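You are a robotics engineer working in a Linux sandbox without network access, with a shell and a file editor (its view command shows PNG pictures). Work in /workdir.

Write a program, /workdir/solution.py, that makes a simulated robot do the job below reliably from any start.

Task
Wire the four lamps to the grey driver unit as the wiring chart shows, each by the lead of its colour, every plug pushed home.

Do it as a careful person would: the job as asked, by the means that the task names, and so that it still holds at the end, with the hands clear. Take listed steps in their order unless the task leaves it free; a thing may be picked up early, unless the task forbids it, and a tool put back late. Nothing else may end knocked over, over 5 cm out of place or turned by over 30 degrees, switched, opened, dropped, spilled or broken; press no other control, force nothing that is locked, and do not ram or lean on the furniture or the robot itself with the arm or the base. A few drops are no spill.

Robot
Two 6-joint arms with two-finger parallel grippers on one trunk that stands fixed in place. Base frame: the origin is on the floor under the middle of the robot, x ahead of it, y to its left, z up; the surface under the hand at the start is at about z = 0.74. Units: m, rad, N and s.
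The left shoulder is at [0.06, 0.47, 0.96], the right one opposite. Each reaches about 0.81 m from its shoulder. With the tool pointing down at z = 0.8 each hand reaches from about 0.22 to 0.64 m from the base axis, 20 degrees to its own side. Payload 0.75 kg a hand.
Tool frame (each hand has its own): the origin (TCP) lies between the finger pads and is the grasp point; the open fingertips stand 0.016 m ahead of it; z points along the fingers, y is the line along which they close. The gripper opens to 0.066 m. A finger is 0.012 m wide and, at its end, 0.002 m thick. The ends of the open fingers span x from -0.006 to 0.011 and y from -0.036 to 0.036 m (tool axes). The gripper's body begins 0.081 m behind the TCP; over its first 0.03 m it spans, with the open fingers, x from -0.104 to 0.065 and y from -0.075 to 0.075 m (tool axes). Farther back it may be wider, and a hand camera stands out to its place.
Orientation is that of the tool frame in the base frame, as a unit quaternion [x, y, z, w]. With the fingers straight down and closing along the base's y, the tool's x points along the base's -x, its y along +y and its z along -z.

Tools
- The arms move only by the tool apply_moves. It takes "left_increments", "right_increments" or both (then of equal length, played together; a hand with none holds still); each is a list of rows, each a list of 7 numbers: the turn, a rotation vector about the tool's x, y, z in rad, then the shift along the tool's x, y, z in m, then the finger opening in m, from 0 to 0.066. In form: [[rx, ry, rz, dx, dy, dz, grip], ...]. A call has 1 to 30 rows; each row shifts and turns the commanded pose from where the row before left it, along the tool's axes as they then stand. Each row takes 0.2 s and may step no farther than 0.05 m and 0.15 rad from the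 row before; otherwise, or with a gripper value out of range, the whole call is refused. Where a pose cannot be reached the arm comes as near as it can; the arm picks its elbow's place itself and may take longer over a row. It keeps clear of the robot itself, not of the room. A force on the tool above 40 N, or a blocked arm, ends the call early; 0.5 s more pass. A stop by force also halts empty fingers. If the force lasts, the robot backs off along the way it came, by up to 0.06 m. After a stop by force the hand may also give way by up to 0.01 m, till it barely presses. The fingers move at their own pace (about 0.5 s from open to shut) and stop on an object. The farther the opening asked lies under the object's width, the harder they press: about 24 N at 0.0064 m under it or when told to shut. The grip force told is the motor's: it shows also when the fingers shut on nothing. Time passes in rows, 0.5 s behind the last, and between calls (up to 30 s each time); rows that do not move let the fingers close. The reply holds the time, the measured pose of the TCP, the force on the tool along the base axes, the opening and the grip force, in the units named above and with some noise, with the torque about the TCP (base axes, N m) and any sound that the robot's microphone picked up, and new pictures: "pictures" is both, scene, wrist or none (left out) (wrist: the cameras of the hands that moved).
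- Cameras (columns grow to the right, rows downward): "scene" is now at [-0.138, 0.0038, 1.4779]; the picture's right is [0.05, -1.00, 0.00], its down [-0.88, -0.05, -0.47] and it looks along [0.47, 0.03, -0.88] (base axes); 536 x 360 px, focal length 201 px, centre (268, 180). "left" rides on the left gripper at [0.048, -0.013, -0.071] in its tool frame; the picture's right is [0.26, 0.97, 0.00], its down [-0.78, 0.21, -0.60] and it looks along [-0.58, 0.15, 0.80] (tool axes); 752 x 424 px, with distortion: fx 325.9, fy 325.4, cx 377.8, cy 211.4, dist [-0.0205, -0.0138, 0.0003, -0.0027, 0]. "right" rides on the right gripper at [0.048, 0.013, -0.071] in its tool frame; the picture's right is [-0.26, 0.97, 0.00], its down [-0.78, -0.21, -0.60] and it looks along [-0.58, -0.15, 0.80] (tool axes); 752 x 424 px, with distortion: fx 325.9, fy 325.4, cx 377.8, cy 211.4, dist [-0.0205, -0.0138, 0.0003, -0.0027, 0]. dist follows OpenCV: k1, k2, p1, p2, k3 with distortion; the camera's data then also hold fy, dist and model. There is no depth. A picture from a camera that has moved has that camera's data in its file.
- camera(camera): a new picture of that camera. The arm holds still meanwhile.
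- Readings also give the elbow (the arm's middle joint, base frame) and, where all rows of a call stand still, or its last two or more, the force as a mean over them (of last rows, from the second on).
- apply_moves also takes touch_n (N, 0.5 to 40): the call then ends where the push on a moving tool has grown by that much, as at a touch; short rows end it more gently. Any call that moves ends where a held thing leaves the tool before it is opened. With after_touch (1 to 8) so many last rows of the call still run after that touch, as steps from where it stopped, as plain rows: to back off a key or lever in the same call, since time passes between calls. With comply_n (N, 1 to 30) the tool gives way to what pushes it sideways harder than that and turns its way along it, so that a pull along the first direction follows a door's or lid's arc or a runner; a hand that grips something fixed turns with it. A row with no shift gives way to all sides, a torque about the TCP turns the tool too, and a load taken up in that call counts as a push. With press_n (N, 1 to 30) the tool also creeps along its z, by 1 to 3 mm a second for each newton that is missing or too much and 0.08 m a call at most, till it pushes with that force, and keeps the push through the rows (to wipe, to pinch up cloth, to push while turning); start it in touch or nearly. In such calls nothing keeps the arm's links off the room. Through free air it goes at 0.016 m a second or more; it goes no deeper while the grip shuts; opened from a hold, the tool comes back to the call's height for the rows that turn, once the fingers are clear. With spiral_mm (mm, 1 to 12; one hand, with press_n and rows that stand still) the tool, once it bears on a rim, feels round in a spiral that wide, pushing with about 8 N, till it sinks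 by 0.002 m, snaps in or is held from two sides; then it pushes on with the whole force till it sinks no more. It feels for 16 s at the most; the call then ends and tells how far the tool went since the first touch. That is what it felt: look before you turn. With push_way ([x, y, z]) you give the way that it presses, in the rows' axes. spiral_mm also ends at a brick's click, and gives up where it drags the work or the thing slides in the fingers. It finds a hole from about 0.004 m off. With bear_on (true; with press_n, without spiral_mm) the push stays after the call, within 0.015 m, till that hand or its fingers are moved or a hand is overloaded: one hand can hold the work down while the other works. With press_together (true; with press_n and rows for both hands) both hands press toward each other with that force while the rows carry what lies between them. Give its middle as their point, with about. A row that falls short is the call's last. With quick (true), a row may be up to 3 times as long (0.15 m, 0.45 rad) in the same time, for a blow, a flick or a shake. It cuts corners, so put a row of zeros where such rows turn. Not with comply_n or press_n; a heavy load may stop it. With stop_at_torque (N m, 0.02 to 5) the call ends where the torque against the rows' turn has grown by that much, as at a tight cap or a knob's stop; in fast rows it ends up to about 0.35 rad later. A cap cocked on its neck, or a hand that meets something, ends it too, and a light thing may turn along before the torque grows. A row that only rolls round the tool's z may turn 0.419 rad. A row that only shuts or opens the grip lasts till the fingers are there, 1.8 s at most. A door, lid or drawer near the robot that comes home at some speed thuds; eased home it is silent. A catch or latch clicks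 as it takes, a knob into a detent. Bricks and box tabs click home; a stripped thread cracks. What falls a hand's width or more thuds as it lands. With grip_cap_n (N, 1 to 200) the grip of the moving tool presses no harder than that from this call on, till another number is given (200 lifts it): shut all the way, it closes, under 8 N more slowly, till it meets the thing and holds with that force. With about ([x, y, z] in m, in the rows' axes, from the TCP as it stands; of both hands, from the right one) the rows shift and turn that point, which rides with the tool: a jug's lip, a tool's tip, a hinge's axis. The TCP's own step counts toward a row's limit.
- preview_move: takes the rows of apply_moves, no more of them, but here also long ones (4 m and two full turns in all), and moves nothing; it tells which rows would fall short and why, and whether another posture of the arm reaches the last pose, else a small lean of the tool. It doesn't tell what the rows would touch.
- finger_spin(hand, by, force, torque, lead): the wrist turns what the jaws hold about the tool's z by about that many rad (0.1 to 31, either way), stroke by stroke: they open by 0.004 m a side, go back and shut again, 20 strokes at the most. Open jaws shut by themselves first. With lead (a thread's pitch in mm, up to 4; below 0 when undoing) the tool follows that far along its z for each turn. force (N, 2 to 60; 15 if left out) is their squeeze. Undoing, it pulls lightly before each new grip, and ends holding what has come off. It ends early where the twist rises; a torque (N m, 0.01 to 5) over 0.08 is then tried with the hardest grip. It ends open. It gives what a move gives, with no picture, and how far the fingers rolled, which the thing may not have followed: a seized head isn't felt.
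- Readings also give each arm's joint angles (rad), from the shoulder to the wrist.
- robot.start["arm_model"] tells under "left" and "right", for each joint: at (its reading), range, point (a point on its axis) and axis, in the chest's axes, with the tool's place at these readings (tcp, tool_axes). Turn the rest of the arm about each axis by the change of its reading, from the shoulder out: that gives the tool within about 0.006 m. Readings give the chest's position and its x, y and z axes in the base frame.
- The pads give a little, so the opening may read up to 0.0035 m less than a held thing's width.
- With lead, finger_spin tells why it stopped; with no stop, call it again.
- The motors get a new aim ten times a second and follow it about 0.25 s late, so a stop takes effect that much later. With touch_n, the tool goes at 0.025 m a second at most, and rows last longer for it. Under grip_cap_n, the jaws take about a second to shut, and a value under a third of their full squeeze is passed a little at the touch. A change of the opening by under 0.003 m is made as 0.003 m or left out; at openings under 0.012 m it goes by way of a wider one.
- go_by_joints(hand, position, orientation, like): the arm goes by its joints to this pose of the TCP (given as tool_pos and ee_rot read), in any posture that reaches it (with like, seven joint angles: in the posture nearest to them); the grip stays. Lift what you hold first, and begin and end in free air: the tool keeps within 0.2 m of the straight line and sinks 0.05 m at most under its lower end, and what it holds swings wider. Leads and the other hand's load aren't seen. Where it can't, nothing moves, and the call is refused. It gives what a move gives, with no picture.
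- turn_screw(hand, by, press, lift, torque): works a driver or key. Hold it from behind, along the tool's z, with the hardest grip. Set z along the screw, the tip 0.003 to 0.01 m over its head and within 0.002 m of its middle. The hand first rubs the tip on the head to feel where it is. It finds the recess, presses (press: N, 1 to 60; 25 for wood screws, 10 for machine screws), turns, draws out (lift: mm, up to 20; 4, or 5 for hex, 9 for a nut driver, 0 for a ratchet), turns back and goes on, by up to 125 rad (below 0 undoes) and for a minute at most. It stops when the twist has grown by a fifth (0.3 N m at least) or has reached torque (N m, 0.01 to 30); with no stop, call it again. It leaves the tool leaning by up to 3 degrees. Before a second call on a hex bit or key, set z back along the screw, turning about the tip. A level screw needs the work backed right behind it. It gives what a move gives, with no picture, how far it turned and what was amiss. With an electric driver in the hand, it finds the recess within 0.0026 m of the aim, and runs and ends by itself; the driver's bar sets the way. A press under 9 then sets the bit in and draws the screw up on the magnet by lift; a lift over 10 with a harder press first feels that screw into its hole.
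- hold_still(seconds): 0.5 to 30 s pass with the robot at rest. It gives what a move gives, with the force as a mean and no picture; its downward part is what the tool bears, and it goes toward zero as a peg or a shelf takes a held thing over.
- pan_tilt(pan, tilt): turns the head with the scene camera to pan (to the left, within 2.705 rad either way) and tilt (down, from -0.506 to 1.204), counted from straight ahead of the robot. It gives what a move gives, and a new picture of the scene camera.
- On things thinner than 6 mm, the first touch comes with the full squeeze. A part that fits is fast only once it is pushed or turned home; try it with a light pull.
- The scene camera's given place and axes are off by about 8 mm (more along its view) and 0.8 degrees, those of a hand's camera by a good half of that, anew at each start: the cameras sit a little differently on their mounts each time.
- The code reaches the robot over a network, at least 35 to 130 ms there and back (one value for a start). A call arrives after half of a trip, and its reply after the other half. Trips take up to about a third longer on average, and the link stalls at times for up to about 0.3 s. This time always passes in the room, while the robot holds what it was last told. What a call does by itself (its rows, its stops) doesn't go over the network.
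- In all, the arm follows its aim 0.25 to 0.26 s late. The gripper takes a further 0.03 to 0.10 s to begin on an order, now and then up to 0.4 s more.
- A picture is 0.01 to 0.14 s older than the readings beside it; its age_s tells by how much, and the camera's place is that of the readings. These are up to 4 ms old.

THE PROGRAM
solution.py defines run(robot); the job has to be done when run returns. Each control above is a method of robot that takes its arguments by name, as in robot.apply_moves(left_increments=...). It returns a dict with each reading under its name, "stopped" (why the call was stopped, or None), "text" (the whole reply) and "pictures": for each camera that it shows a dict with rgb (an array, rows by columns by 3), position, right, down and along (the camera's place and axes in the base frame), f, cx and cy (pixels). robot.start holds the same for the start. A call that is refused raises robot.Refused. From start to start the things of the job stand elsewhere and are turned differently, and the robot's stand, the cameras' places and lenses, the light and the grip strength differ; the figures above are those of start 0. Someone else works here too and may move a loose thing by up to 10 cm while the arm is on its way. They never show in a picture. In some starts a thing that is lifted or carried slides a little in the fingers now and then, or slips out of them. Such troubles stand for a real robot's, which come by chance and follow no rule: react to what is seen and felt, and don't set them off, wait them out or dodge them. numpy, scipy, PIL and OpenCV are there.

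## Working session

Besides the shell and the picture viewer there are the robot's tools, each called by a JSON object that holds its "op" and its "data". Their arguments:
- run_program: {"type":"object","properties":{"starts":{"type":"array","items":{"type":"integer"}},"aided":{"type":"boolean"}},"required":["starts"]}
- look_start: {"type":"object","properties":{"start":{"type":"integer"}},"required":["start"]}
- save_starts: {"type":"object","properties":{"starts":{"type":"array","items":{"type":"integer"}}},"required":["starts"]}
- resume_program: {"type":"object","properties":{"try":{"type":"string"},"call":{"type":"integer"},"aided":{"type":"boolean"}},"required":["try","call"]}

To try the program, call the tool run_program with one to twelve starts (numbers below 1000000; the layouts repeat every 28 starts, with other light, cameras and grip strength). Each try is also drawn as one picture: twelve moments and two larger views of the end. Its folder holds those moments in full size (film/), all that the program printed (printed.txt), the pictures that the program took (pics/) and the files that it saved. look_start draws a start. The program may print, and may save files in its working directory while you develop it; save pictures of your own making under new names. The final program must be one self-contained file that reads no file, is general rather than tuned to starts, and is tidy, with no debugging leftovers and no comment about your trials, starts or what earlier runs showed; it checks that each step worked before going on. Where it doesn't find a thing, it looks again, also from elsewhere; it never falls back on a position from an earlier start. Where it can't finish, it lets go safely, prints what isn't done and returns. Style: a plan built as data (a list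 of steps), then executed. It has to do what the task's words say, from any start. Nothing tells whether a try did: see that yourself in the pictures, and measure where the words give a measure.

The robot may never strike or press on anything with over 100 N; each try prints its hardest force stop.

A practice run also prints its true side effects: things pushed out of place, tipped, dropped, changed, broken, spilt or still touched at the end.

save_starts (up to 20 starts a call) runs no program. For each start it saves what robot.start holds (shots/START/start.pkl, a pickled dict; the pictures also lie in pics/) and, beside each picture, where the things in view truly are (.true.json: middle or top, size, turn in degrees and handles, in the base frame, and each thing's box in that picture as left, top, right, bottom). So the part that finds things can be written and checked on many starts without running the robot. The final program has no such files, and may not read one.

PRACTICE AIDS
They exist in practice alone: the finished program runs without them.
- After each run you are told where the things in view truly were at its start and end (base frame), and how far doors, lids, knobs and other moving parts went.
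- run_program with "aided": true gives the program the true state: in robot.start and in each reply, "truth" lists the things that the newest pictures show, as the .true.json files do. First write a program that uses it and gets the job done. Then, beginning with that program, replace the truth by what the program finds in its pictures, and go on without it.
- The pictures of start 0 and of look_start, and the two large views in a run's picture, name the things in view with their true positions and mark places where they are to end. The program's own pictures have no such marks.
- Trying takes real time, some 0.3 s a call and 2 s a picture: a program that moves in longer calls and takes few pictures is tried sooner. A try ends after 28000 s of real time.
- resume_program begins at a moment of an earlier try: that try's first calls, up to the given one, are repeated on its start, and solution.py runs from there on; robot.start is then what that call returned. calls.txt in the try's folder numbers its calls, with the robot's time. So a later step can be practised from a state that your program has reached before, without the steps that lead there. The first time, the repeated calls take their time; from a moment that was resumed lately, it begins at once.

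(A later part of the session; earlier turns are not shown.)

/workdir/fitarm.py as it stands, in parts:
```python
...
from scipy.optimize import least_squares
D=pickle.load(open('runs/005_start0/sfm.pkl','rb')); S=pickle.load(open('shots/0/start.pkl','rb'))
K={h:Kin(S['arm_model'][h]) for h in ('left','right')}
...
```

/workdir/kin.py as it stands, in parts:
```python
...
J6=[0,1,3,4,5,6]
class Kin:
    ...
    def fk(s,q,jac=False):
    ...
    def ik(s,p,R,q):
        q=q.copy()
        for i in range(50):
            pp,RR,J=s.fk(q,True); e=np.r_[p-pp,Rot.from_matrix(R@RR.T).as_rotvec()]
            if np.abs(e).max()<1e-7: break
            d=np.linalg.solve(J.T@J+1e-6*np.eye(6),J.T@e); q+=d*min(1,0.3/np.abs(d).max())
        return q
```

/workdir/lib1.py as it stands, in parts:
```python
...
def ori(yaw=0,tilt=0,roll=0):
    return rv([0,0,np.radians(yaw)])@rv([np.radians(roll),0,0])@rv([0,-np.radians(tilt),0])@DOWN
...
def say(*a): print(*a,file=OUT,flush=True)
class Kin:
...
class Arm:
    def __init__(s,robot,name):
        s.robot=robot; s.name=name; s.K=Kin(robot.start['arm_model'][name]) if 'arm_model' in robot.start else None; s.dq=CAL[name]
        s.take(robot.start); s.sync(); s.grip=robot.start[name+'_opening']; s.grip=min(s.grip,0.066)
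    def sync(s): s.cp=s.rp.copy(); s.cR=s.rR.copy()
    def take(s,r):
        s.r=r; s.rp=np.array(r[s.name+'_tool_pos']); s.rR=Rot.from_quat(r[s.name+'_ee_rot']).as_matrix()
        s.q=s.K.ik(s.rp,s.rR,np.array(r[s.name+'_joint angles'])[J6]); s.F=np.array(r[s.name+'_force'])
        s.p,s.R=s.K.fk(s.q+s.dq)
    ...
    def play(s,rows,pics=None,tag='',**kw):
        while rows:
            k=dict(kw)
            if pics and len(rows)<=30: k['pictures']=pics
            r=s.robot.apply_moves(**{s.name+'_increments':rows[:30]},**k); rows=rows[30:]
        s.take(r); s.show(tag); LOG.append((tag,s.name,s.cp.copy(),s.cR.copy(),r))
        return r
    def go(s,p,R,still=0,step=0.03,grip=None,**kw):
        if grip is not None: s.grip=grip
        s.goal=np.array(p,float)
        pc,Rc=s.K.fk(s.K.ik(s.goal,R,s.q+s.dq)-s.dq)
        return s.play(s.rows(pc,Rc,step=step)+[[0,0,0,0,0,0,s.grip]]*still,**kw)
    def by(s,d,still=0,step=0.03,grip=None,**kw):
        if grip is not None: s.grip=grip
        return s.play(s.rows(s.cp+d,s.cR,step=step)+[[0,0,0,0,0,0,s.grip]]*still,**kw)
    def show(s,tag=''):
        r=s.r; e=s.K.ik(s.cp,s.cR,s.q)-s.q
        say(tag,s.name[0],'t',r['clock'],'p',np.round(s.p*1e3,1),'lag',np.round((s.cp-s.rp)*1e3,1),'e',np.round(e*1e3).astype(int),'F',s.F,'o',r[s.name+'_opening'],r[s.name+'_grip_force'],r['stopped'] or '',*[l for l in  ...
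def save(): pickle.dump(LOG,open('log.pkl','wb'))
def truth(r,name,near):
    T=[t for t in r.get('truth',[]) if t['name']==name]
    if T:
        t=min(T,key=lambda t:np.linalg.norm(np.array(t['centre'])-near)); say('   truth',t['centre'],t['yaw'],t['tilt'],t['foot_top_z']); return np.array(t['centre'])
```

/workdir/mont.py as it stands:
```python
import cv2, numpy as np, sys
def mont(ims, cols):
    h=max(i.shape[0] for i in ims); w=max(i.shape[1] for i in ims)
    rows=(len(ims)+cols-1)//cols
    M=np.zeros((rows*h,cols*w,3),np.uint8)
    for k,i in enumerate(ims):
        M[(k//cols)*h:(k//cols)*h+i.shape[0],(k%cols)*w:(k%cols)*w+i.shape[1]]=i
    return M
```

View /workdir/v/a.png

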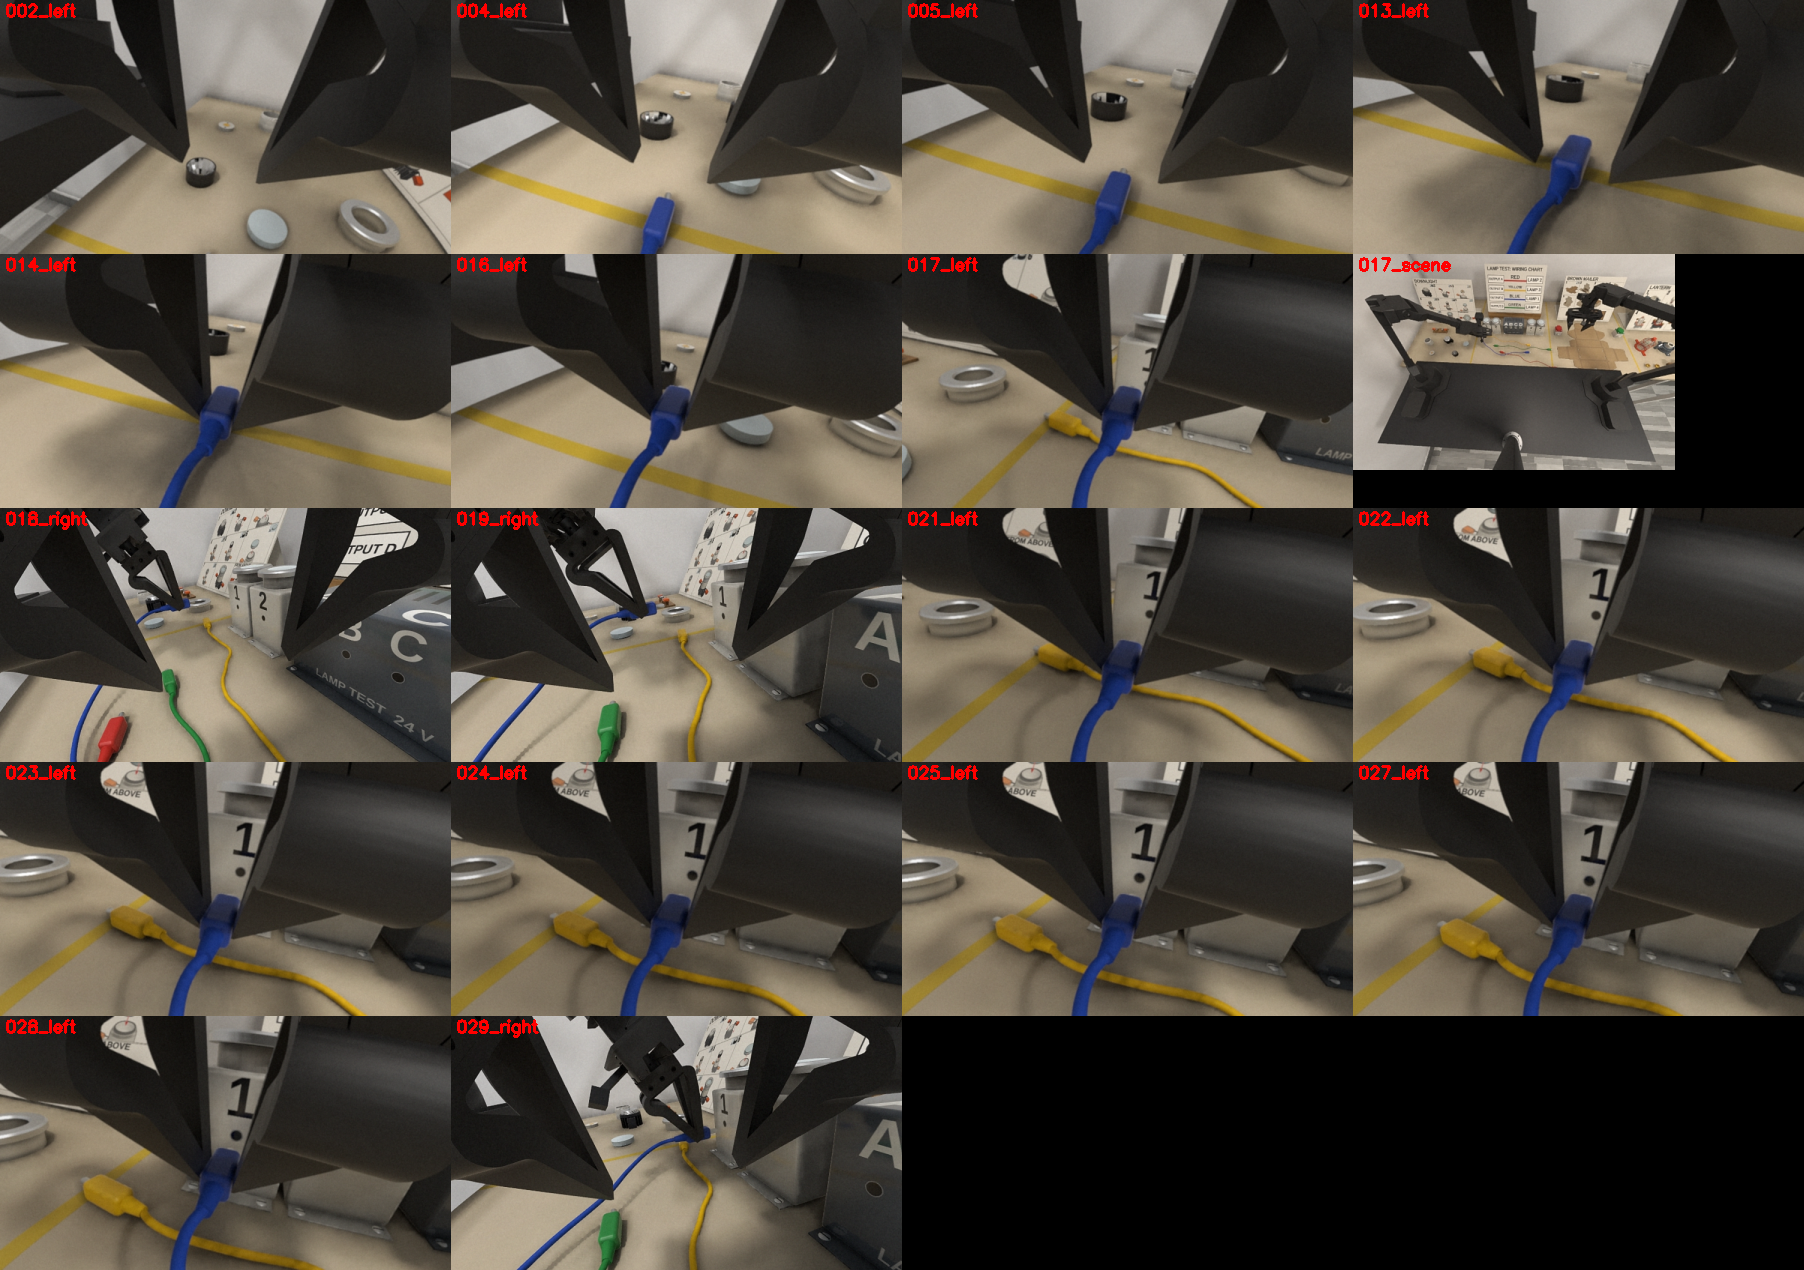

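```bash
cd /workdir; grep -m1 "stopped in" runs/006_start0/out.txt | cut -c150-; python3 - <<'E'
import cv2,numpy as np
from mont import mont
def c(f,x,y,w=130,h=170,s=4):
    im=cv2.imread(f)[::-1,::-1]; im=im[y:y+h,x:x+w]; im=(255*(im/255.)**0.7).astype(np.uint8); return cv2.resize(im,None,fx=s,fy=s,interpolation=cv2.INTER_CUBIC)
p='runs/006_start0/pics/'
ims=[c(p+'013_left.png',300,180),c(p+'028_left.png',300,180),c(p+'019_right.png',250,110,65,85,8),c(p+'029_right.png',355,140,65,85,8),c(p+'029_right.png',220,254),c('runs/005_start0/pics/071_left.png',470,50,65,85,8)]
cv2.imwrite('v/a.png',mont(ims,3))
E
```

```text
 the force on the tool passed its limit at 44 N (the readings are from after the stop); the commanded pose is now the measured one stops so far: 1, the hardest at 44 N stopped in row 2 (left hand): the force on the tool passed its limit at 44 N (the readings are from after the stop); the commanded pose is now the measured one
```

View /workdir/v/a.png

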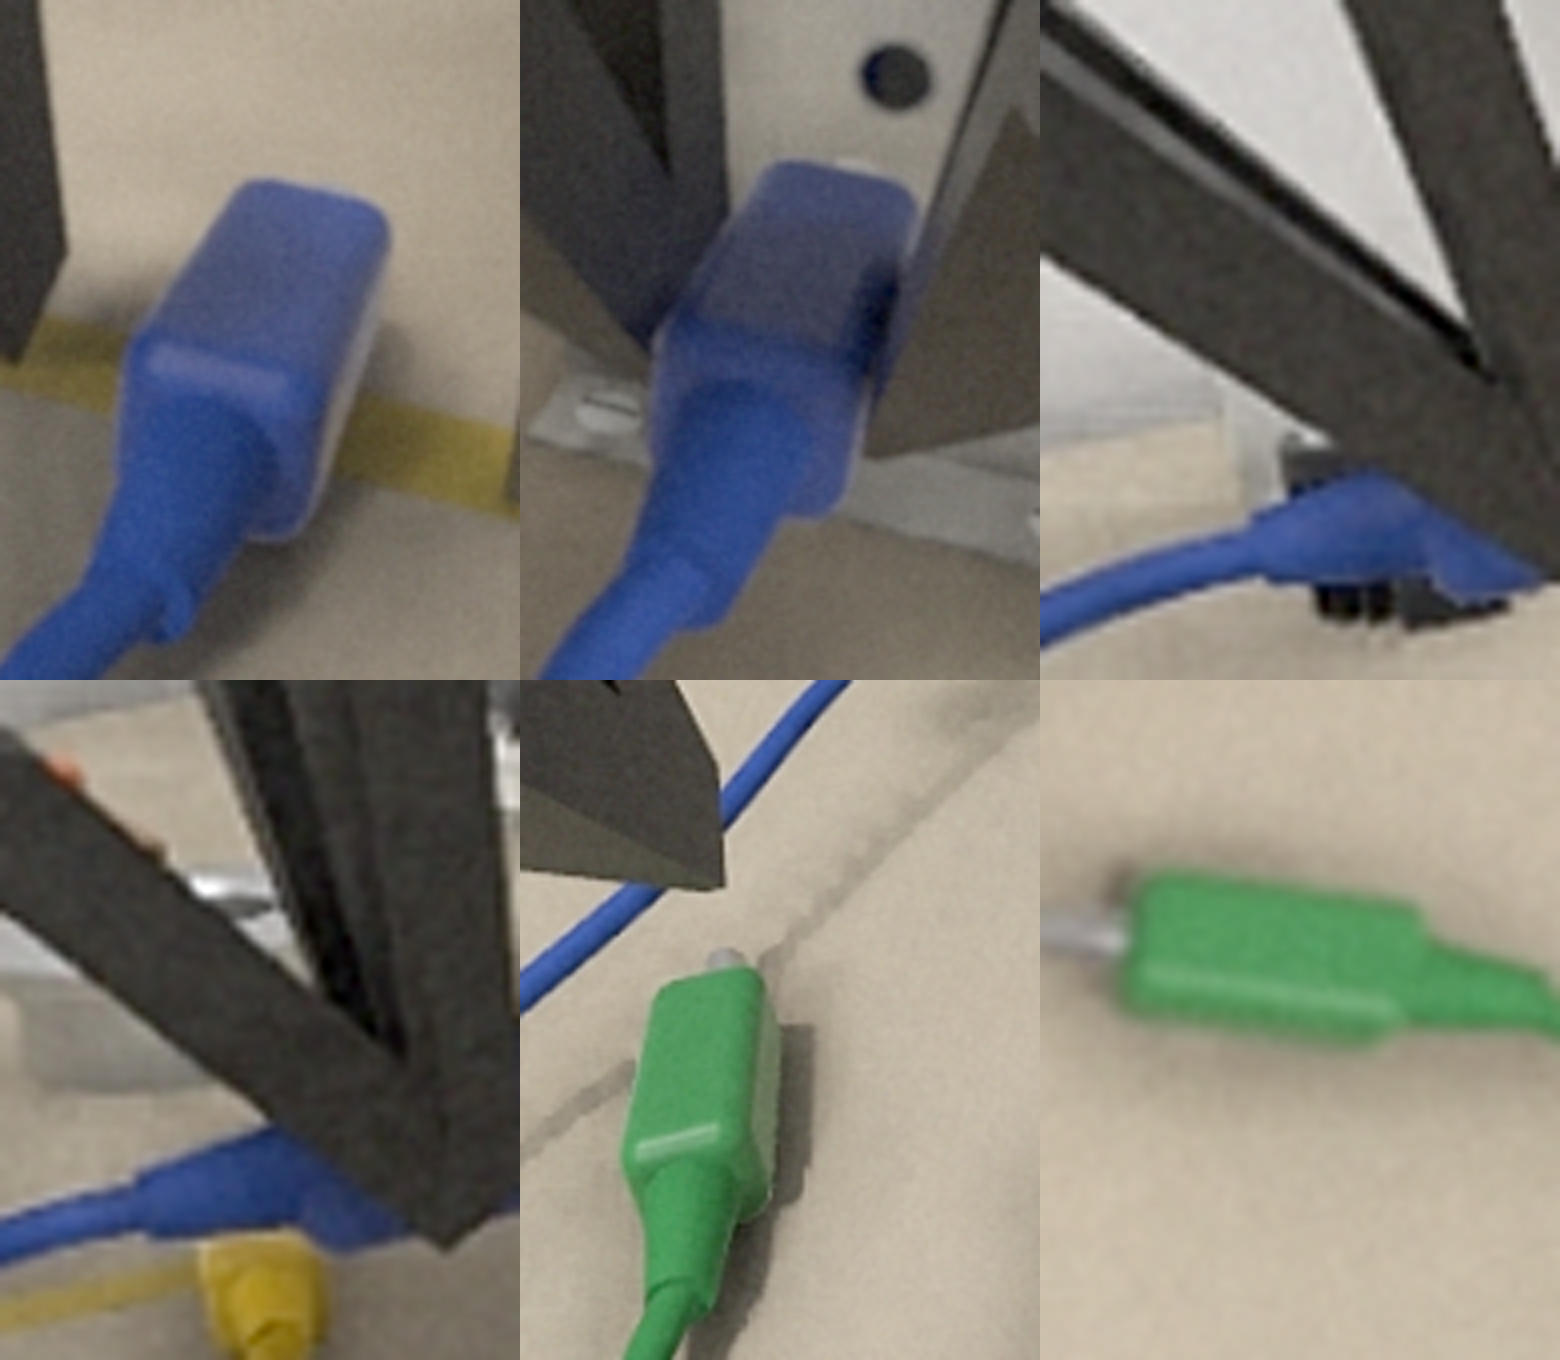

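```bash
cd /workdir; python3 - <<'E'
import pickle
S=pickle.load(open('shots/0/start.pkl','rb'))
s=open('lib1.py').read().replace("s.K=Kin(robot.start['arm_model'][name]) if 'arm_model' in robot.start else None","s.K=Kin(AM[name])").replace("        s.take(r); s.show(tag);","        s.take(r)\n        if 'commanded pose is now the measured' in r['text']: s.sync()\n        s.show(tag);")
open('lib1.py','w').write(s+'AM='+repr(S['arm_model'])+'\n')
E
cat lib1.py - > solution.py <<'E'
def run(robot):
    say([k for k in robot.start])
    L=Arm(robot,'left'); R=Arm(robot,'right'); L.grip=0.0
    O=ori(0,30); t0=np.array([0.5025-0.029,0.238,0.7893])
    L.go(t0+[-0.03,0,0],O,still=1)
    for off in ((0,0),(0.002,0),(0,-0.002),(0,0.003)):
        say('=== off',off)
        t=t0+[0,*off]
        for d in (0.02,0.012,0.007,0.003):
            r=L.by(t+[-d,0,0]-L.p,still=0,tag='near')
        r=L.by(np.zeros(3),pics='wrist'); truth(r,'blue plug',L.p)
        for k in range(12):
            r=L.by(np.array([0.003,0,0]),tag='push')
            if L.F[0]<-30 or r['stopped']: break
        r=L.by(np.zeros(3),pics='wrist'); truth(r,'blue plug',L.p)
        R.by(np.zeros(3),pics='wrist')
        for k in range(9):
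            r=L.by(np.array([-0.006,0,0]),tag='pull')
            if L.p[0]<t0[0]-0.008: break
        r=L.by(t0+[-0.03,0,0]-L.p,pics='wrist'); truth(r,'blue plug',L.p)
    save()
E
```

```text
(no output)
```

{"op": "resume_program", "data": {"try": "006_start0", "call": 24, "aided": true}}

```text
start 0: the program ran to its end; ended at 132 s after 113 calls; force stops 1, the hardest at 44 N; side effects: tr blue lead a is still touched; picture: runs/007_start0/film.png
truly, at the start (base frame, m): blue lead middle [0.322, 0.12, 0.745]; blue plug middle [0.329, 0.313, 0.746], turned -128.0 degrees; blue plug middle [0.327, -0.073, 0.746], turned -112.0 degrees; red lead middle [0.269, -0.079, 0.743]; red plug middle [0.319, 0.107, 0.746], turned -131.0 degrees; red plug middle [0.215, -0.264, 0.746], turned -66.0 degrees; green lead middle [0.368, -0.037, 0.743]; green plug middle [0.373, 0.155, 0.746], turned -124.0 degrees; green plug middle [0.359, -0.23, 0.746], turned -49.0 degrees; yellow lead middle [0.431, 0.107, 0.743]; yellow plug middle [0.466, 0.296, 0.746], turned -146.0 degrees; yellow plug middle [0.391, -0.082, 0.746], turned -61.0 degrees; frosted lens middle [0.378, 0.38, 0.746], turned -90.0 degrees; brown mailer left inner wall middle [0.343, -0.327, 0.741], turned to 0.0 degrees (shut 90.0, open 0.0); reflector middle [0.288, 0.435, 0.75], turned -90.0 degrees; bezel middle [0.488, 0.415, 0.75], turned -90.0 degrees
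truly, at the end (base frame, m): blue lead middle [0.335, 0.123, 0.745]; blue plug middle [0.44, 0.232, 0.778], turned 179.0 degrees; red lead middle [0.273, -0.078, 0.743]; red plug middle [0.338, 0.105, 0.746], turned -134.0 degrees; green lead middle [0.368, -0.037, 0.743]; green plug middle [0.374, 0.156, 0.746], turned 3.0 degrees; green plug middle [0.359, -0.23, 0.746], turned -59.0 degrees; yellow lead middle [0.437, 0.107, 0.743]; yellow plug middle [0.468, 0.296, 0.747], turned -92.0 degrees; yellow plug middle [0.391, -0.082, 0.746], turned -82.0 degrees; frosted lens middle [0.378, 0.38, 0.746], turned -90.0 degrees; bezel middle [0.488, 0.415, 0.75], turned -90.0 degrees; reflector middle [0.288, 0.435, 0.75], turned -90.0 degrees; heat sink middle [0.398, 0.515, 0.763], turned -90.0 degrees; wiring chart middle [0.757, 0.035, 0.933], turned -90.0 degrees; downlight leaflet middle [0.677, 0.545, 0.873], turned -90.0 degrees
truly, parts that move: brown mailer left inner wall turns from 90 (shut) to 0 (open) degrees: 0 at the start, 0 to 0 on the way, 0 at the end; brown mailer left wall top turns from 90 (shut) to 0 (open) degrees: 0 at the start, 0 to 0 on the way, 0 at the end; brown mailer left outer wall turns from 90 (shut) to 0 (open) degrees: -0 at the start, -0 to -0 on the way, -0 at the end; socket lid turns from 0 (shut) to 115 (open) degrees: -0 at the start, -0 to -0 on the way, -0 at the end
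```

```bash
cd /workdir; sed -e 's/stops so far.*//' -e 's/ l t [0-9.]* / /' -e 's/ e \[[^]]*\]//' -e 's/  */ /g' runs/007_start0/out.txt | grep -v ' r t ' | cut -c1-200
```

```text
['stopped', 'text', 'clock', 'left_tool_pos', 'left_ee_rot', 'left_force', 'left_mean force', 'left_torque', 'left_opening', 'left_grip_force', 'left_joint angles', 'left_elbow', 'right_tool_pos', 'ri
 p [447.6 240.9 783. ] lag [-4. -3. 6.3] F [ 7. -5.3 -4.8] o 0.012 23.9 
=== off (0, 0)
near p [446.6 240.7 785.3] lag [ 2.9 -5.5 10.3] F [-1.7 0.1 -5.4] o 0.012 24.6 
near p [462.4 234.5 796.9] lag [ 2. -1.8 2.5] F [-6.7 3.8 1.4] o 0.012 23.9 
near p [467.7 237.9 791.2] lag [ 0.8 -1.8 0.6] F [-5.6 4.1 4. ] o 0.012 24.0 
near p [470. 237.6 789.7] lag [ 1.3 -1.5 0.3] F [-7. 4.5 2.6] o 0.012 24.2 
 p [470.1 237.5 789.8] lag [ 1.1 -1.4 0.2] F [-7.1 3.9 2.5] o 0.012 24.1 
 truth [0.474, 0.235, 0.78] -155.0 91 [0.774, 0.787]
push p [473.5 237.5 789.5] lag [ 0.7 -1.4 0.4] F [-6.8 4. 2.8] o 0.012 24.5 
push p [474.8 236.4 789.3] lag [ 2.4 -0.3 0.6] F [-10.2 5.1 3.4] o 0.012 23.9 
push p [475. 236.4 789.4] lag [ 5.2 -0.2 0.5] F [-14.8 6.7 7.9] o 0.012 24.1 
push p [475.6 236.2 788.2] lag [7.6 0. 1.7] F [-18.3 9.2 9.7] o 0.012 23.5 
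push p [476.1 236.3 786.4] lag [10.2 0. 3.5] F [-20.7 9.7 9.2] o 0.0122 24.5 
push p [476.7 236.5 784.2] lag [12.5 -0.2 5.7] F [-22.2 10. 8.3] o 0.0122 24.2 
push p [477.5 236.5 782.3] lag [14.7 -0.2 7.6] F [-22.3 9.3 7.9] o 0.0122 24.0 
push p [479.2 236.6 779.5] lag [16. -0.2 10.4] F [-24.3 10.4 6. ] o 0.0122 23.8 
push p [480.6 236.5 777.7] lag [17.6 -0.1 12.2] F [-24.9 10.8 5.3] o 0.0122 24.4 
push p [482.3 236.3 775.8] lag [18.9 0.1 14. ] F [-24.9 9.9 4.4] o 0.0122 24.1 
push p [483.8 236.4 774.2] lag [20.4 0. 15.6] F [-26.5 11.4 4. ] o 0.0122 23.5 
push p [485.3 235.9 773.6] lag [21.9 0.6 16.2] F [-29.3 12.1 4. ] o 0.0122 24.1 
 p [485.5 235.9 773.5] lag [21.7 0.6 16.3] F [-28. 12.5 4.5] o 0.012 24.4 
 truth [0.483, 0.233, 0.764] -179.0 130 [0.743, 0.785]
pull p [485.7 235.7 773.4] lag [15.5 0.8 16.4] F [-12.4 1. -0.6] o 0.012 24.5 
pull p [485.7 235.8 773.3] lag [ 9.5 0.6 16.6] F [-2.9 -3.6 -3.3] o 0.012 24.3 
pull p [485.9 235.7 776.6] lag [ 3.3 0.6 13.2] F [ 4.4 -5.9 -6.2] o 0.012 23.8 
pull p [485.5 236.2 782.7] lag [-2.3 0. 7.2] F [ 6.9 -5.1 -4.6] o 0.012 24.7 
pull p [481.6 238.9 783.1] lag [-4.4 -2.8 6.8] F [ 7.8 -3.9 -4.2] o 0.012 23.4 
pull p [475.6 238.6 783. ] lag [-4.4 -2.5 6.9] F [ 8.5 -5.2 -4.8] o 0.012 24.0 
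pull p [470.1 238.6 783.2] lag [-4.9 -2.5 6.8] F [ 7.7 -5.6 -5.4] o 0.012 24.2 
pull p [464.3 238.9 783.2] lag [-5. -2.8 6.8] F [ 7.8 -4.2 -4.7] o 0.012 24.6 
 p [442.6 236.1 790.4] lag [-4. -0.9 5.7] F [ 6.2 -5. -4.7] o 0.012 24.1 
 truth [0.441, 0.233, 0.781] 179.0 134 [0.759, 0.803]
=== off (0.002, 0)
near p [448.4 240.5 791.9] lag [ 1.1 -1.4 3.1] F [-5.2 3.4 0.2] o 0.012 24.0 
near p [460.9 239.6 792.1] lag [ 1.6 -1. 0.2] F [-7.6 4.1 2.2] o 0.012 24.1 
near p [467.4 239.3 789.7] lag [ 0.6 -0.2 -0.2] F [-6.6 4.7 2.5] o 0.012 24.1 
near p [470.6 239.7 788.3] lag [0.5 0.1 0.7] F [-7.1 3.9 2.1] o 0.012 23.9 
 p [470.8 239.6 788.3] lag [0.3 0.2 0.7] F [-6.7 4.6 1.4] o 0.012 24.1 
 truth [0.47, 0.237, 0.779] 179.0 134 [0.757, 0.801]
push p [473.3 239.7 788.4] lag [0.8 0.1 0.6] F [-7.9 4.6 2.9] o 0.012 23.4 
push p [476.8 239.2 788.5] lag [0.3 0.6 0.5] F [-7. 4.7 2.7] o 0.012 24.0 
push p [479.3 238.7 788.5] lag [0.8 1.1 0.5] F [-6.9 4.5 2.4] o 0.012 23.6 
push p [482.5 239.2 788.4] lag [0.5 0.7 0.5] F [-7.8 4.5 2.6] o 0.012 23.8 
push p [484.9 239. 789. ] lag [ 1.1 0.9 -0.1] F [-6.9 4.3 1.9] o 0.012 24.1 
push p [485.7 238.7 787.3] lag [3.3 1.2 1.6] F [-10.6 5.1 3.5] o 0.012 24.0 
push p [486.1 238.3 786.2] lag [6. 1.6 2.7] F [-13.8 5.7 4.7] o 0.012 23.9 
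push p [486.3 237.9 785. ] lag [8.8 2.1 3.9] F [-17.3 7.4 5.6] o 0.012 24.1 
push p [487. 237.4 783.8] lag [11.1 2.6 5.1] F [-19.1 6.7 5.7] o 0.012 24.1 
push p [487.9 236.7 782.5] lag [13.2 3.4 6.4] F [-20.9 9.3 6. ] o 0.012 23.6 
push p [489.1 236.3 781.4] lag [15. 3.8 7.5] F [-22.4 8.9 7.1] o 0.012 24.1 
push p [491. 236.1 780.3] lag [16. 4. 8.6] F [-24.6 9.7 7. ] o 0.0122 24.0 
 p [491.3 236.1 780.2] lag [15.8 4. 8.7] F [-24.6 9.5 6.8] o 0.012 23.6 
 truth [0.488, 0.234, 0.77] 179.0 146 [0.746, 0.795]
pull p [491.4 235.9 780.3] lag [9.7 4.2 8.6] F [-8.8 0.3 3.8] o 0.012 23.9 
pull p [491.2 235.9 780.3] lag [3.8 4.1 8.6] F [ 1.5 -3.9 -0.9] o 0.012 24.4 
pull p [490.6 236.8 783.6] lag [-1.6 3.1 5.3] F [ 7.1 -5.4 -3. ] o 0.012 24.1 
pull p [487.3 239.8 784. ] lag [-4.2 0.1 5. ] F [ 7.4 -5.9 -3.9] o 0.012 24.1 
pull p [482. 241.7 783.9] lag [-4.9 -1.9 5.1] F [ 7.6 -4.1 -3.5] o 0.012 24.1 
pull p [476.4 242.5 784.5] lag [-5.3 -2.7 4.5] F [ 8.3 -4.3 -3.5] o 0.012 23.7 
pull p [470.7 242.6 785. ] lag [-5.5 -2.8 4.1] F [ 7.5 -4.7 -4. ] o 0.012 24.2 
pull p [465.3 242.9 784.2] lag [-6.1 -3.2 4.9] F [ 8.3 -5.1 -3.4] o 0.012 23.7 
 p [442. 234.6 789.5] lag [-4.5 0.2 4.8] F [ 6.7 -5.9 -4.2] o 0.012 23.7 
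 truth [0.439, 0.232, 0.779] 179.0 148 [0.755, 0.803]
=== off (0, -0.002)
near p [448.6 237.8 792.6] lag [ 0.4 0.4 -0.5] F [-7.1 4.3 1.9] o 0.012 24.3 
near p [461.4 238. 787.5] lag [ 0.4 0.3 -0.8] F [-6.2 4.3 2.6] o 0.012 24.4 
near p [466.2 238.1 786.3] lag [0.7 0.2 0.2] F [-7. 4.6 3. ] o 0.012 23.7 
near p [469.8 237. 787.2] lag [1.3 1.3 0.2] F [-6.6 4.3 2. ] o 0.012 24.3 
 p [470.1 236.9 787.4] lag [ 1. 1.4 -0. ] F [-7.1 5.3 3.3] o 0.012 24.4 
 truth [0.468, 0.234, 0.777] 179.0 148 [0.753, 0.802]
push p [473.8 237.8 787.5] lag [ 0.3 0.5 -0.1] F [-7. 3.2 2.1] o 0.012 24.0 
push p [476.4 236.9 787.8] lag [ 0.7 1.4 -0.4] F [-7.6 3.7 2.4] o 0.012 24.0 
push p [478.5 237.5 786.6] lag [1.6 0.8 0.8] F [-8. 4.6 3.2] o 0.012 24.0 
push p [481.3 236.7 786.2] lag [1.8 1.6 1.2] F [-7.3 4.9 2. ] o 0.012 24.2 
push p [484.7 237.2 786.8] lag [1.4 1.2 0.5] F [-8.4 3.9 3.6] o 0.012 24.1 
push p [486.7 236.5 787.1] lag [2.3 1.9 0.2] F [-7.7 3.8 2. ] o 0.012 23.9 
push p [489.9 237. 787.1] lag [2.1 1.4 0.2] F [-8.1 4.9 2.7] o 0.012 24.6 
push p [491.2 236.6 785.5] lag [3.8 1.8 1.8] F [-11.9 5.9 4.3] o 0.012 23.9 
push p [491.4 235.9 784.5] lag [6.7 2.6 2.8] F [-17.1 7.5 6.7] o 0.012 24.2 
push p [491.6 235.2 783.3] lag [9.4 3.3 4. ] F [-18.7 7.4 6.1] o 0.012 24.0 
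push p [491.9 234.9 782.6] lag [12.1 3.6 4.7] F [-22.9 9.9 9.9] o 0.012 23.8 
push p [492.4 234.4 781.7] lag [14.7 4.2 5.6] F [-30.8 11.7 15.1] o 0.012 24.0 
 p [492.5 234.3 781.5] lag [14.6 4.3 5.8] F [-30.1 11.8 13.8] o 0.012 24.2 
 truth [0.489, 0.232, 0.772] 179.0 148 [0.747, 0.796]
pull p [492.4 234.1 781.4] lag [8.7 4.5 5.9] F [-13.7 2.4 9.5] o 0.012 23.7 
pull p [492.1 234.2 781.4] lag [3. 4.3 5.9] F [-2. -3. 3.9] o 0.012 23.6 
pull p [491.3 234.3 781.8] lag [-2.3 4.1 5.5] F [ 7.2 -6. -2.7] o 0.012 24.2 
pull p [487.1 238.4 783. ] lag [-4. -0.1 4.4] F [ 8.1 -4.8 -3.2] o 0.012 24.0 
pull p [483. 239.4 783.2] lag [-5.9 -1.1 4.2] F [ 7.7 -4.6 -3.5] o 0.012 24.4 
pull p [476.8 239. 783.4] lag [-5.7 -0.7 4. ] F [ 8.1 -4. -3.7] o 0.012 23.9 
pull p [471.5 239.6 783.6] lag [-6.4 -1.4 3.9] F [ 6.9 -4.7 -3.5] o 0.012 23.5 
pull p [464. 239.3 783.5] lag [-4.8 -1.1 4. ] F [ 8. -4.3 -3.7] o 0.012 23.7 
 p [443. 235.7 787.9] lag [-4.1 1.2 5.5] F [ 6.3 -4.9 -5.3] o 0.012 23.6 
 truth [0.44, 0.233, 0.777] 179.0 150 [0.753, 0.802]
=== off (0, 0.003)
near p [446. 238.8 789.4] lag [3.4 0.5 8.3] F [-3.3 1.3 -3.4] o 0.012 23.9 
near p [464. 236.5 800. ] lag [0.8 2.1 0.5] F [-6.9 4.6 2.3] o 0.012 23.6 
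near p [466.1 238.4 793.4] lag [ 1.2 1.6 -0.6] F [-4.6 3.7 3.6] o 0.012 23.8 
near p [470.6 238. 791.3] lag [1. 1.6 0.3] F [-7.2 3.5 2.9] o 0.012 23.7 
 p [470.8 238.1 791.3] lag [0.8 1.5 0.3] F [-6.9 3.9 1.5] o 0.012 24.5 
 truth [0.468, 0.236, 0.781] 179.0 150 [0.756, 0.806]
push p [473.3 237.8 791. ] lag [1.3 1.8 0.6] F [-8.4 5. 2.7] o 0.012 24.2 
push p [477. 237.6 792. ] lag [ 0.6 2.1 -0.4] F [-7.9 4.7 2.1] o 0.012 24.0 
push p [479. 237.1 791.7] lag [ 1.6 2.6 -0.1] F [-7.3 4.6 2.5] o 0.012 24.2 
push p [482.6 237.7 792.6] lag [ 1. 2. -1.] F [-7.8 4.3 1.8] o 0.012 23.8 
push p [485.8 238.2 792.1] lag [ 0.8 1.5 -0.6] F [-7.6 4.2 2.1] o 0.012 24.1 
push p [488.1 237.7 791.3] lag [1.5 2. 0.2] F [-7.6 4.7 2.2] o 0.012 23.6 
push p [491.4 238.4 791.5] lag [1.2 1.3 0. ] F [-7.6 5.6 1.5] o 0.012 24.4 
push p [491.8 238.2 790.4] lag [3.8 1.6 1.1] F [-12.3 6.2 5.5] o 0.012 23.3 
push p [491.9 238. 790. ] lag [6.7 1.8 1.5] F [-15.7 7.1 7.2] o 0.012 24.7 
push p [492.2 237.3 789.1] lag [9.4 2.6 2.4] F [-20.8 8.7 10. ] o 0.012 24.1 
push p [492.4 237.2 788.9] lag [12.2 2.7 2.6] F [-27.4 11.8 14.5] o 0.012 23.9 
push p [492.5 237.2 788.8] lag [15.1 2.8 2.7] F [-31.3 12.9 15.8] o 0.012 24.7 
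 p [492.6 237.2 788.8] lag [15.1 2.8 2.7] F [-30.5 12.2 16.6] o 0.012 24.1 
 truth [0.489, 0.234, 0.779] 180.0 148 [0.754, 0.803]
pull p [492.6 237. 788.8] lag [9.1 2.9 2.8] F [-15.6 2.7 12.5] o 0.012 23.8 
pull p [492.2 237.1 788.8] lag [3.4 2.7 2.8] F [-6.5 -0.4 8.5] o 0.012 24.0 
pull p [491.5 237.1 787.9] lag [-1.9 2.6 3.6] F [ 4. -3.6 -0.7] o 0.012 24.1 
pull p [487.6 240.2 785.5] lag [-4. -0.5 6.1] F [ 8.1 -4.3 -3.8] o 0.012 24.1 
pull p [481.6 240.8 785.6] lag [-4. -1.1 6. ] F [ 8.8 -5.6 -3.9] o 0.012 23.7 
pull p [475.4 240.4 786.2] lag [-3.8 -0.8 5.4] F [ 7.9 -5. -5. ] o 0.012 23.8 
pull p [469.6 240.3 786. ] lag [-3.9 -0.7 5.7] F [ 8.5 -4. -3.8] o 0.012 24.0 
pull p [464.3 240.9 786.2] lag [-4.6 -1.3 5.5] F [ 7.7 -4.7 -4.6] o 0.012 23.8 
 p [443. 234.5 788.7] lag [-4. 2.1 6.2] F [ 6.5 -5.6 -4.7] o 0.012 24.1 
 truth [0.44, 0.232, 0.778] 179.0 150 [0.753, 0.803]
```

```bash
cd /workdir; python3 - <<'E'
from kin import *
S=pickle.load(open('shots/0/start.pkl','rb')); K={h:Kin(S['arm_model'][h]) for h in ('left','right')}
np.set_printoptions(precision=2)
for run in ('007_start0','005_start0','004_start0'):
  L=pickle.load(open(f'runs/{run}/log.pkl','rb'))
  for hh in ('left','right'):
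    E=[];T=[];DQ=[];last=None
    for tag,h,cp,cR,r in L:
        if h!=hh: continue
        q=K[h].ik(np.array(r[h+'_tool_pos']),Rot.from_quat(r[h+'_ee_rot']).as_matrix(),np.array(r[h+'_joint angles'])[J6]); J=K[h].fk(q,True)[2]
        E.append(K[h].ik(cp,cR,q)-q); T.append(-J.T@np.r_[r.get(h+'_mean force',r[h+'_force']),r[h+'_torque']]); DQ.append(q-last if last is not None else 0*q); last=q
    E=np.array(E);T=np.array(T);DQ=np.array(DQ)
    if len(E)<10: continue
    print(run,hh)
    for j in range(6):
        A=np.c_[E[:,j],np.ones(len(E))]; c=np.linalg.lstsq(A,T[:,j],rcond=None)[0]
        free=np.abs(T[:,0])<5.5
        print(' j',j,'k,b',c,'res',np.std(A@c-T[:,j]).round(2),'tau+ %.2f±%.2f tau- %.2f±%.2f'%tuple(f(T[(s*DQ[:,j]>0.003)&free,j]) for s in (1,-1) for f in (np.median,np.std)),'e+ %.1f±%.1f e- %.1f±%.1f'%tuple(f(1e3*E[(s*DQ[:,j]>0.003)&free,j]) for s in (1,-1) for f in (np.median,np.std)))
    if run=='007_start0':
        for e,t,d in list(zip(E,T,DQ))[17:32]: print((e*1e3).round(0),t,(d*1e3).round(0))
E
```

```text
007_start0 left
 j 0 k,b [50.37 -0.17] res 0.49 tau+ -0.18±0.48 tau- 0.13±0.38 e+ 7.6±6.9 e- -3.8±4.6
 j 1 k,b [36.91  0.05] res 1.03 tau+ -0.23±0.90 tau- -0.34±0.57 e+ 0.3±3.2 e- -22.2±2.8
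 j 2 k,b [230.91  -2.2 ] res 0.74 tau+ 2.39±0.88 tau- -2.97±2.38 e+ 19.1±4.2 e- -5.2±10.8
 j 3 k,b [26.94 -0.3 ] res 0.47 tau+ -0.40±0.38 tau- 0.25±0.36 e+ -0.7±7.9 e- -3.4±8.7
 j 4 k,b [85.51 -0.32] res 1.31 tau+ -1.96±1.39 tau- 0.92±0.87 e+ -5.6±7.9 e- -5.2±6.3
 j 5 k,b [ 3.37 -0.04] res 0.05 tau+ 0.01±0.06 tau- -0.05±0.04 e+ 4.5±4.7 e- -4.8±4.9
[-28. -11. -34. -19. -20.  -4.] [ -1.7   -3.57 -11.18  -1.67  -3.79  -0.1 ] [ -1.   6. -13.  21.  10. -23.]
[-28. -11. -33. -20. -20.  -4.] [ -1.68  -3.19 -10.89  -1.66  -3.75  -0.12] [-0.  1. -1.  0. -0. -1.]
[-21. -23. -11. -34. -23.  10.] [-2.29 -2.37 -4.58 -1.13 -1.05 -0.2 ] [ 1.  1.  0. -7. -1. 15.]
[-15. -34.   4. -22. -20.  10.] [-2.05 -1.82 -1.17 -0.55  0.25 -0.1 ] [  2.  -1.   7. -33.  -8.  29.]
[ -6. -33.  12. -14.  -8.  12.] [-1.4  -1.84  1.02 -0.14  1.08 -0.05] [ -1. -12.  14. -29. -15.  27.]
[  1. -25.  18.  -1.  -7.   3.] [-0.52 -0.8   2.08  0.15  1.11 -0.01] [  2. -19.  16. -33.  -5.  39.]
[ 10. -24.  16.   3.  -1.   3.] [ 0.19 -0.59  2.23  0.27  0.89 -0.  ] [  0. -12.  23. -25.  -9.  31.]
[  9. -24.  17.   3.  -0.   4.] [-0.17 -0.62  2.63  0.34  1.09  0.04] [  9. -10.  21. -21.  -3.  29.]
[ 10. -25.  18.   1.  -1.   5.] [-0.47 -0.91  2.37  0.24  1.15  0.  ] [  9.  -9.  19. -19.  -2.  30.]
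[ 10. -26.  19.   1.  -3.   3.] [ 0.12 -0.74  2.23  0.32  0.86  0.04] [  9. -10.  20. -21.   1.  32.]
[  7. -22.  15.   6.   0.  -2.] [-0.53 -0.68  2.12  0.23  1.14  0.01] [ 40. -52.  69. -40.   4.  74.]
[ -1.  -6.  -2.  10.  -2. -11.] [ 0.21 -1.01 -2.55 -0.36 -0.87 -0.04] [-19.  -0.  -7.  16.  -5. -36.]
[ -2.   3.  -7.  13.  -1. -15.] [-0.03 -0.45 -2.91 -0.44 -1.01 -0.06] [-19.  20. -40.  29.  -1. -48.]
[-1.  2. -3.  7. -0. -7.] [ 0.45 -0.25 -2.65 -0.31 -1.13 -0.02] [-11.  17. -22.  12.  -4. -21.]
[-2. -2.  1.  1. -3. -2.] [ 0.08 -0.47 -2.77 -0.38 -1.1  -0.05] [ -6.   9. -12.  13.   2. -19.]
005_start0 left
 j 0 k,b [33.66 -0.09] res 0.45 tau+ 0.10±0.35 tau- -0.23±0.50 e+ 3.9±2.5 e- -3.2±3.1
 j 1 k,b [19.78 -0.42] res 0.87 tau+ -0.55±0.77 tau- -0.15±0.90 e+ 8.6±3.4 e- -12.7±4.9
 j 2 k,b [218.46   0.73] res 1.65 tau+ 2.63±0.76 tau- -2.95±0.71 e+ 4.3±4.7 e- -13.4±5.1
 j 3 k,b [-1.39 -0.03] res 0.22 tau+ -0.06±0.21 tau- 0.04±0.25 e+ -2.4±5.0 e- -4.0±5.4
 j 4 k,b [ 5.9 -0.1] res 1.66 tau+ -1.49±1.27 tau- 1.59±1.44 e+ 3.8±4.0 e- 1.1±4.6
 j 5 k,b [ 5.44 -0.01] res 0.07 tau+ 0.06±0.03 tau- -0.05±0.04 e+ 5.7±5.1 e- -2.3±7.2
005_start0 right
 j 0 k,b [36.37 -0.01] res 0.52 tau+ 0.24±0.33 tau- -0.33±0.63 e+ 3.8±2.2 e- -6.2±2.9
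 j 1 k,b [13.84 -0.37] res 0.83 tau+ -0.57±0.79 tau- -0.24±0.85 e+ 8.6±4.8 e- -14.1±4.4
 j 2 k,b [183.26   0.49] res 2.01 tau+ 2.85±0.73 tau- -3.03±0.78 e+ 3.9±5.5 e- -12.2±8.1
 j 3 k,b [ 1.31 -0.  ] res 0.22 tau+ -0.06±0.21 tau- 0.10±0.25 e+ -6.3±4.4 e- -8.9±4.1
 j 4 k,b [-13.7  -0.1] res 1.7 tau+ -1.77±1.17 tau- 1.72±1.38 e+ 6.3±5.8 e- 1.6±5.8
 j 5 k,b [ 7.4  -0.02] res 0.05 tau+ 0.05±0.03 tau- -0.06±0.05 e+ 7.5±4.2 e- -3.7±5.3
004_start0 left
 j 0 k,b [135.64  -0.06] res 0.42 tau+ 0.79±0.23 tau- -0.29±0.68 e+ 7.5±1.4 e- 0.2±3.4
 j 1 k,b [ 4.63 -1.05] res 0.68 tau+ -0.74±0.16 tau- -0.73±0.66 e+ 4.1±1.4 e- -18.8±2.2
 j 2 k,b [226.91  -1.78] res 0.93 tau+ 2.59±0.27 tau- -3.03±0.59 e+ 19.3±3.0 e- -2.7±4.5
 j 3 k,b [-28.47  -0.35] res 0.18 tau+ -0.17±0.09 tau- 0.23±0.21 e+ -11.2±4.1 e- -11.7±5.7
 j 4 k,b [-224.51   -1.55] res 1.14 tau+ -0.95±0.85 tau- -0.31±1.83 e+ -7.6±3.0 e- -6.3±4.2
 j 5 k,b [ 5.17 -0.02] res 0.04 tau+ 0.05±0.01 tau- -0.03±0.06 e+ 8.9±4.6 e- 3.7±4.5
```

```bash
cd /workdir; python3 - <<'E'
from kin import *
S=pickle.load(open('shots/0/start.pkl','rb')); K={h:Kin(S['arm_model'][h]) for h in ('left','right')}
np.set_printoptions(precision=2)
rows=[]
for run in ('007_start0','004_start0','006_start0'):
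    L=pickle.load(open(f'runs/{run}/log.pkl','rb')); last=None
    for tag,h,cp,cR,r in L:
        if h!='left': continue
        q=K[h].ik(np.array(r[h+'_tool_pos']),Rot.from_quat(r[h+'_ee_rot']).as_matrix(),np.array(r[h+'_joint angles'])[J6]); J=K[h].fk(q,True)[2]
        e=K[h].ik(cp,cR,q)-q; W=np.r_[r.get(h+'_mean force',r[h+'_force']),r[h+'_torque']]
        if last is not None and np.abs(q-last[0]).max()<0.03 and not r['stopped'] and not last[3]: rows.append((J,e-last[1],W-last[2],q-last[0]))
        last=(q,e,W,r['stopped'])
print(len(rows))
for name,f in (('6D',lambda J:np.linalg.inv(J.T)[:3]),('3D',lambda J:np.linalg.pinv(J[:3].T)),('damp',lambda J:(np.linalg.inv(J@J.T+0.01**2*np.eye(6))@J)[:3]),('w',lambda J:np.linalg.pinv((J*np.array([1,1,1,.1,.1,.1])[:,None]).T,rcond=0.05)[:3])):
    A=np.vstack([-f(J)*de for J,de,dW,dq in rows]); b=np.concatenate([dW[:3] for J,de,dW,dq in rows])
    k=np.linalg.lstsq(A,b,rcond=None)[0]; print(name,k,np.std(A@k-b),np.std(b))
for J,de,dW,dq in rows:
    if np.abs(dq).max()<0.004 and np.abs(dW).max()>8: print(de*1e3,-J.T@dW,dW)
E
```

```text
109
6D [ 74.95 191.06 125.25 -20.18  51.01   1.54] 1.60217071965678 3.121114372340552
3D [  47.54   80.96  255.03  163.81  213.72 4456.38] 1.3362060431786078 3.121114372340552
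damp [ 75.2  190.82 126.15 -20.45  51.42   1.68] 1.6015790034074053 3.121114372340552
w [ 49.94 149.1  171.67 135.84  69.95 138.35] 1.550498524474668 3.121114372340552
```

```bash
cd /workdir; cat lib1.py - > solution.py <<'E'
def run(robot):
    L=Arm(robot,'left'); R=Arm(robot,'right')
    R.go([0.33,-0.30,1.0],ori(0,0))
    for p in ([0.45,0.238,0.80],[0.45,0.02,0.80]):
        L.go(p,ori(0,25),still=1)
        qc=L.K.ik(L.cp,L.cR,L.q)
        rows=[]
        for k in range(24):
            rows+=L.rows(*L.K.fk(qc+(-1)**(k//2)*(1-(k//2)/12)*np.array([.008,.018,.018,.008,.008,.008])),n=1)
        rows+=L.rows(*L.K.fk(qc),n=1)
        L.play(rows,tag='dither')
        z=[[0,0,0,0,0,0,L.grip]]*6
        for j in range(6):
            for s in (1,-1):
                d=np.zeros(6); d[j]=s*[.003,.007,.007,.003,.003,.003][j]
                L.play(L.rows(*L.K.fk(qc+d),n=1)+z,tag='id')
        L.play(L.rows(*L.K.fk(qc),n=1)+z,tag='zero')
        if p[1]<0.1:
          for j in range(6):
            for s in [1]*6+[-1]*10+[1]*4:
                qc[j]+=s*[.002,.004,.004,.002,.002,.002][j]
                L.play(L.rows(*L.K.fk(qc),n=1),tag='ramp%d'%j)
    save()
E
```

```text
(no output)
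```

{"op": "run_program", "data": {"starts": [0]}}

```text
start 0: the program ran to its end; ended at 173 s after 151 calls; force stops 0; side effects: none; picture: runs/008_start0/film.png
truly, at the start (base frame, m): blue lead middle [0.322, 0.12, 0.745]; blue plug middle [0.329, 0.313, 0.746], turned -128.0 degrees; blue plug middle [0.327, -0.073, 0.746], turned -112.0 degrees; red lead middle [0.269, -0.079, 0.743]; red plug middle [0.319, 0.107, 0.746], turned -131.0 degrees; red plug middle [0.215, -0.264, 0.746], turned -66.0 degrees; green lead middle [0.368, -0.037, 0.743]; green plug middle [0.373, 0.155, 0.746], turned -124.0 degrees; green plug middle [0.359, -0.23, 0.746], turned -49.0 degrees; yellow lead middle [0.431, 0.107, 0.743]; yellow plug middle [0.466, 0.296, 0.746], turned -146.0 degrees; yellow plug middle [0.391, -0.082, 0.746], turned -61.0 degrees; frosted lens middle [0.378, 0.38, 0.746], turned -90.0 degrees; brown mailer left inner wall middle [0.343, -0.327, 0.741], turned to 0.0 degrees (shut 90.0, open 0.0); reflector middle [0.288, 0.435, 0.75], turned -90.0 degrees; bezel middle [0.488, 0.415, 0.75], turned -90.0 degrees
truly, at the end (base frame, m): blue lead middle [0.322, 0.12, 0.745]; blue plug middle [0.329, 0.313, 0.746], turned -128.0 degrees; blue plug middle [0.327, -0.073, 0.746], turned -112.0 degrees; red lead middle [0.269, -0.079, 0.743]; red plug middle [0.319, 0.107, 0.746], turned -131.0 degrees; green lead middle [0.368, -0.037, 0.743]; green plug middle [0.373, 0.155, 0.746], turned -124.0 degrees; green plug middle [0.359, -0.23, 0.746], turned -49.0 degrees; yellow lead middle [0.431, 0.107, 0.743]; yellow plug middle [0.466, 0.296, 0.746], turned -146.0 degrees; yellow plug middle [0.391, -0.082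, 0.746], turned -61.0 degrees; brown mailer left inner wall middle [0.343, -0.327, 0.741], turned to 0.0 degrees (shut 90.0, open 0.0); brown mailer left wall top middle [0.343, -0.364, 0.741], turned to 0.0 degrees (shut 90.0, open 0.0); brown mailer left outer wall middle [0.343, -0.402, 0.741], turned to -0.0 degrees (shut 90.0, open 0.0); socket lid middle [0.522, -0.305, 0.794], turned to -0.0 degrees (shut 0.0, open 115.0); brown mailer left front ear middle [0.256, -0.416, 0.741], turned to -0.0 degrees (shut 90.0, open 0.0)
truly, parts that move: brown mailer left inner wall turns from 90 (shut) to 0 (open) degrees: 0 at the start, 0 to 0 on the way, 0 at the end; brown mailer left wall top turns from 90 (shut) to 0 (open) degrees: 0 at the start, 0 to 0 on the way, 0 at the end; brown mailer left outer wall turns from 90 (shut) to 0 (open) degrees: -0 at the start, -0 to -0 on the way, -0 at the end; socket lid turns from 0 (shut) to 115 (open) degrees: -0 at the start, -0 to -0 on the way, -0 at the end; brown mailer left front ear turns from 90 (shut) to 0 (open) degrees: -0 at the start, -0 to -0 on the way, -0 at the end
```

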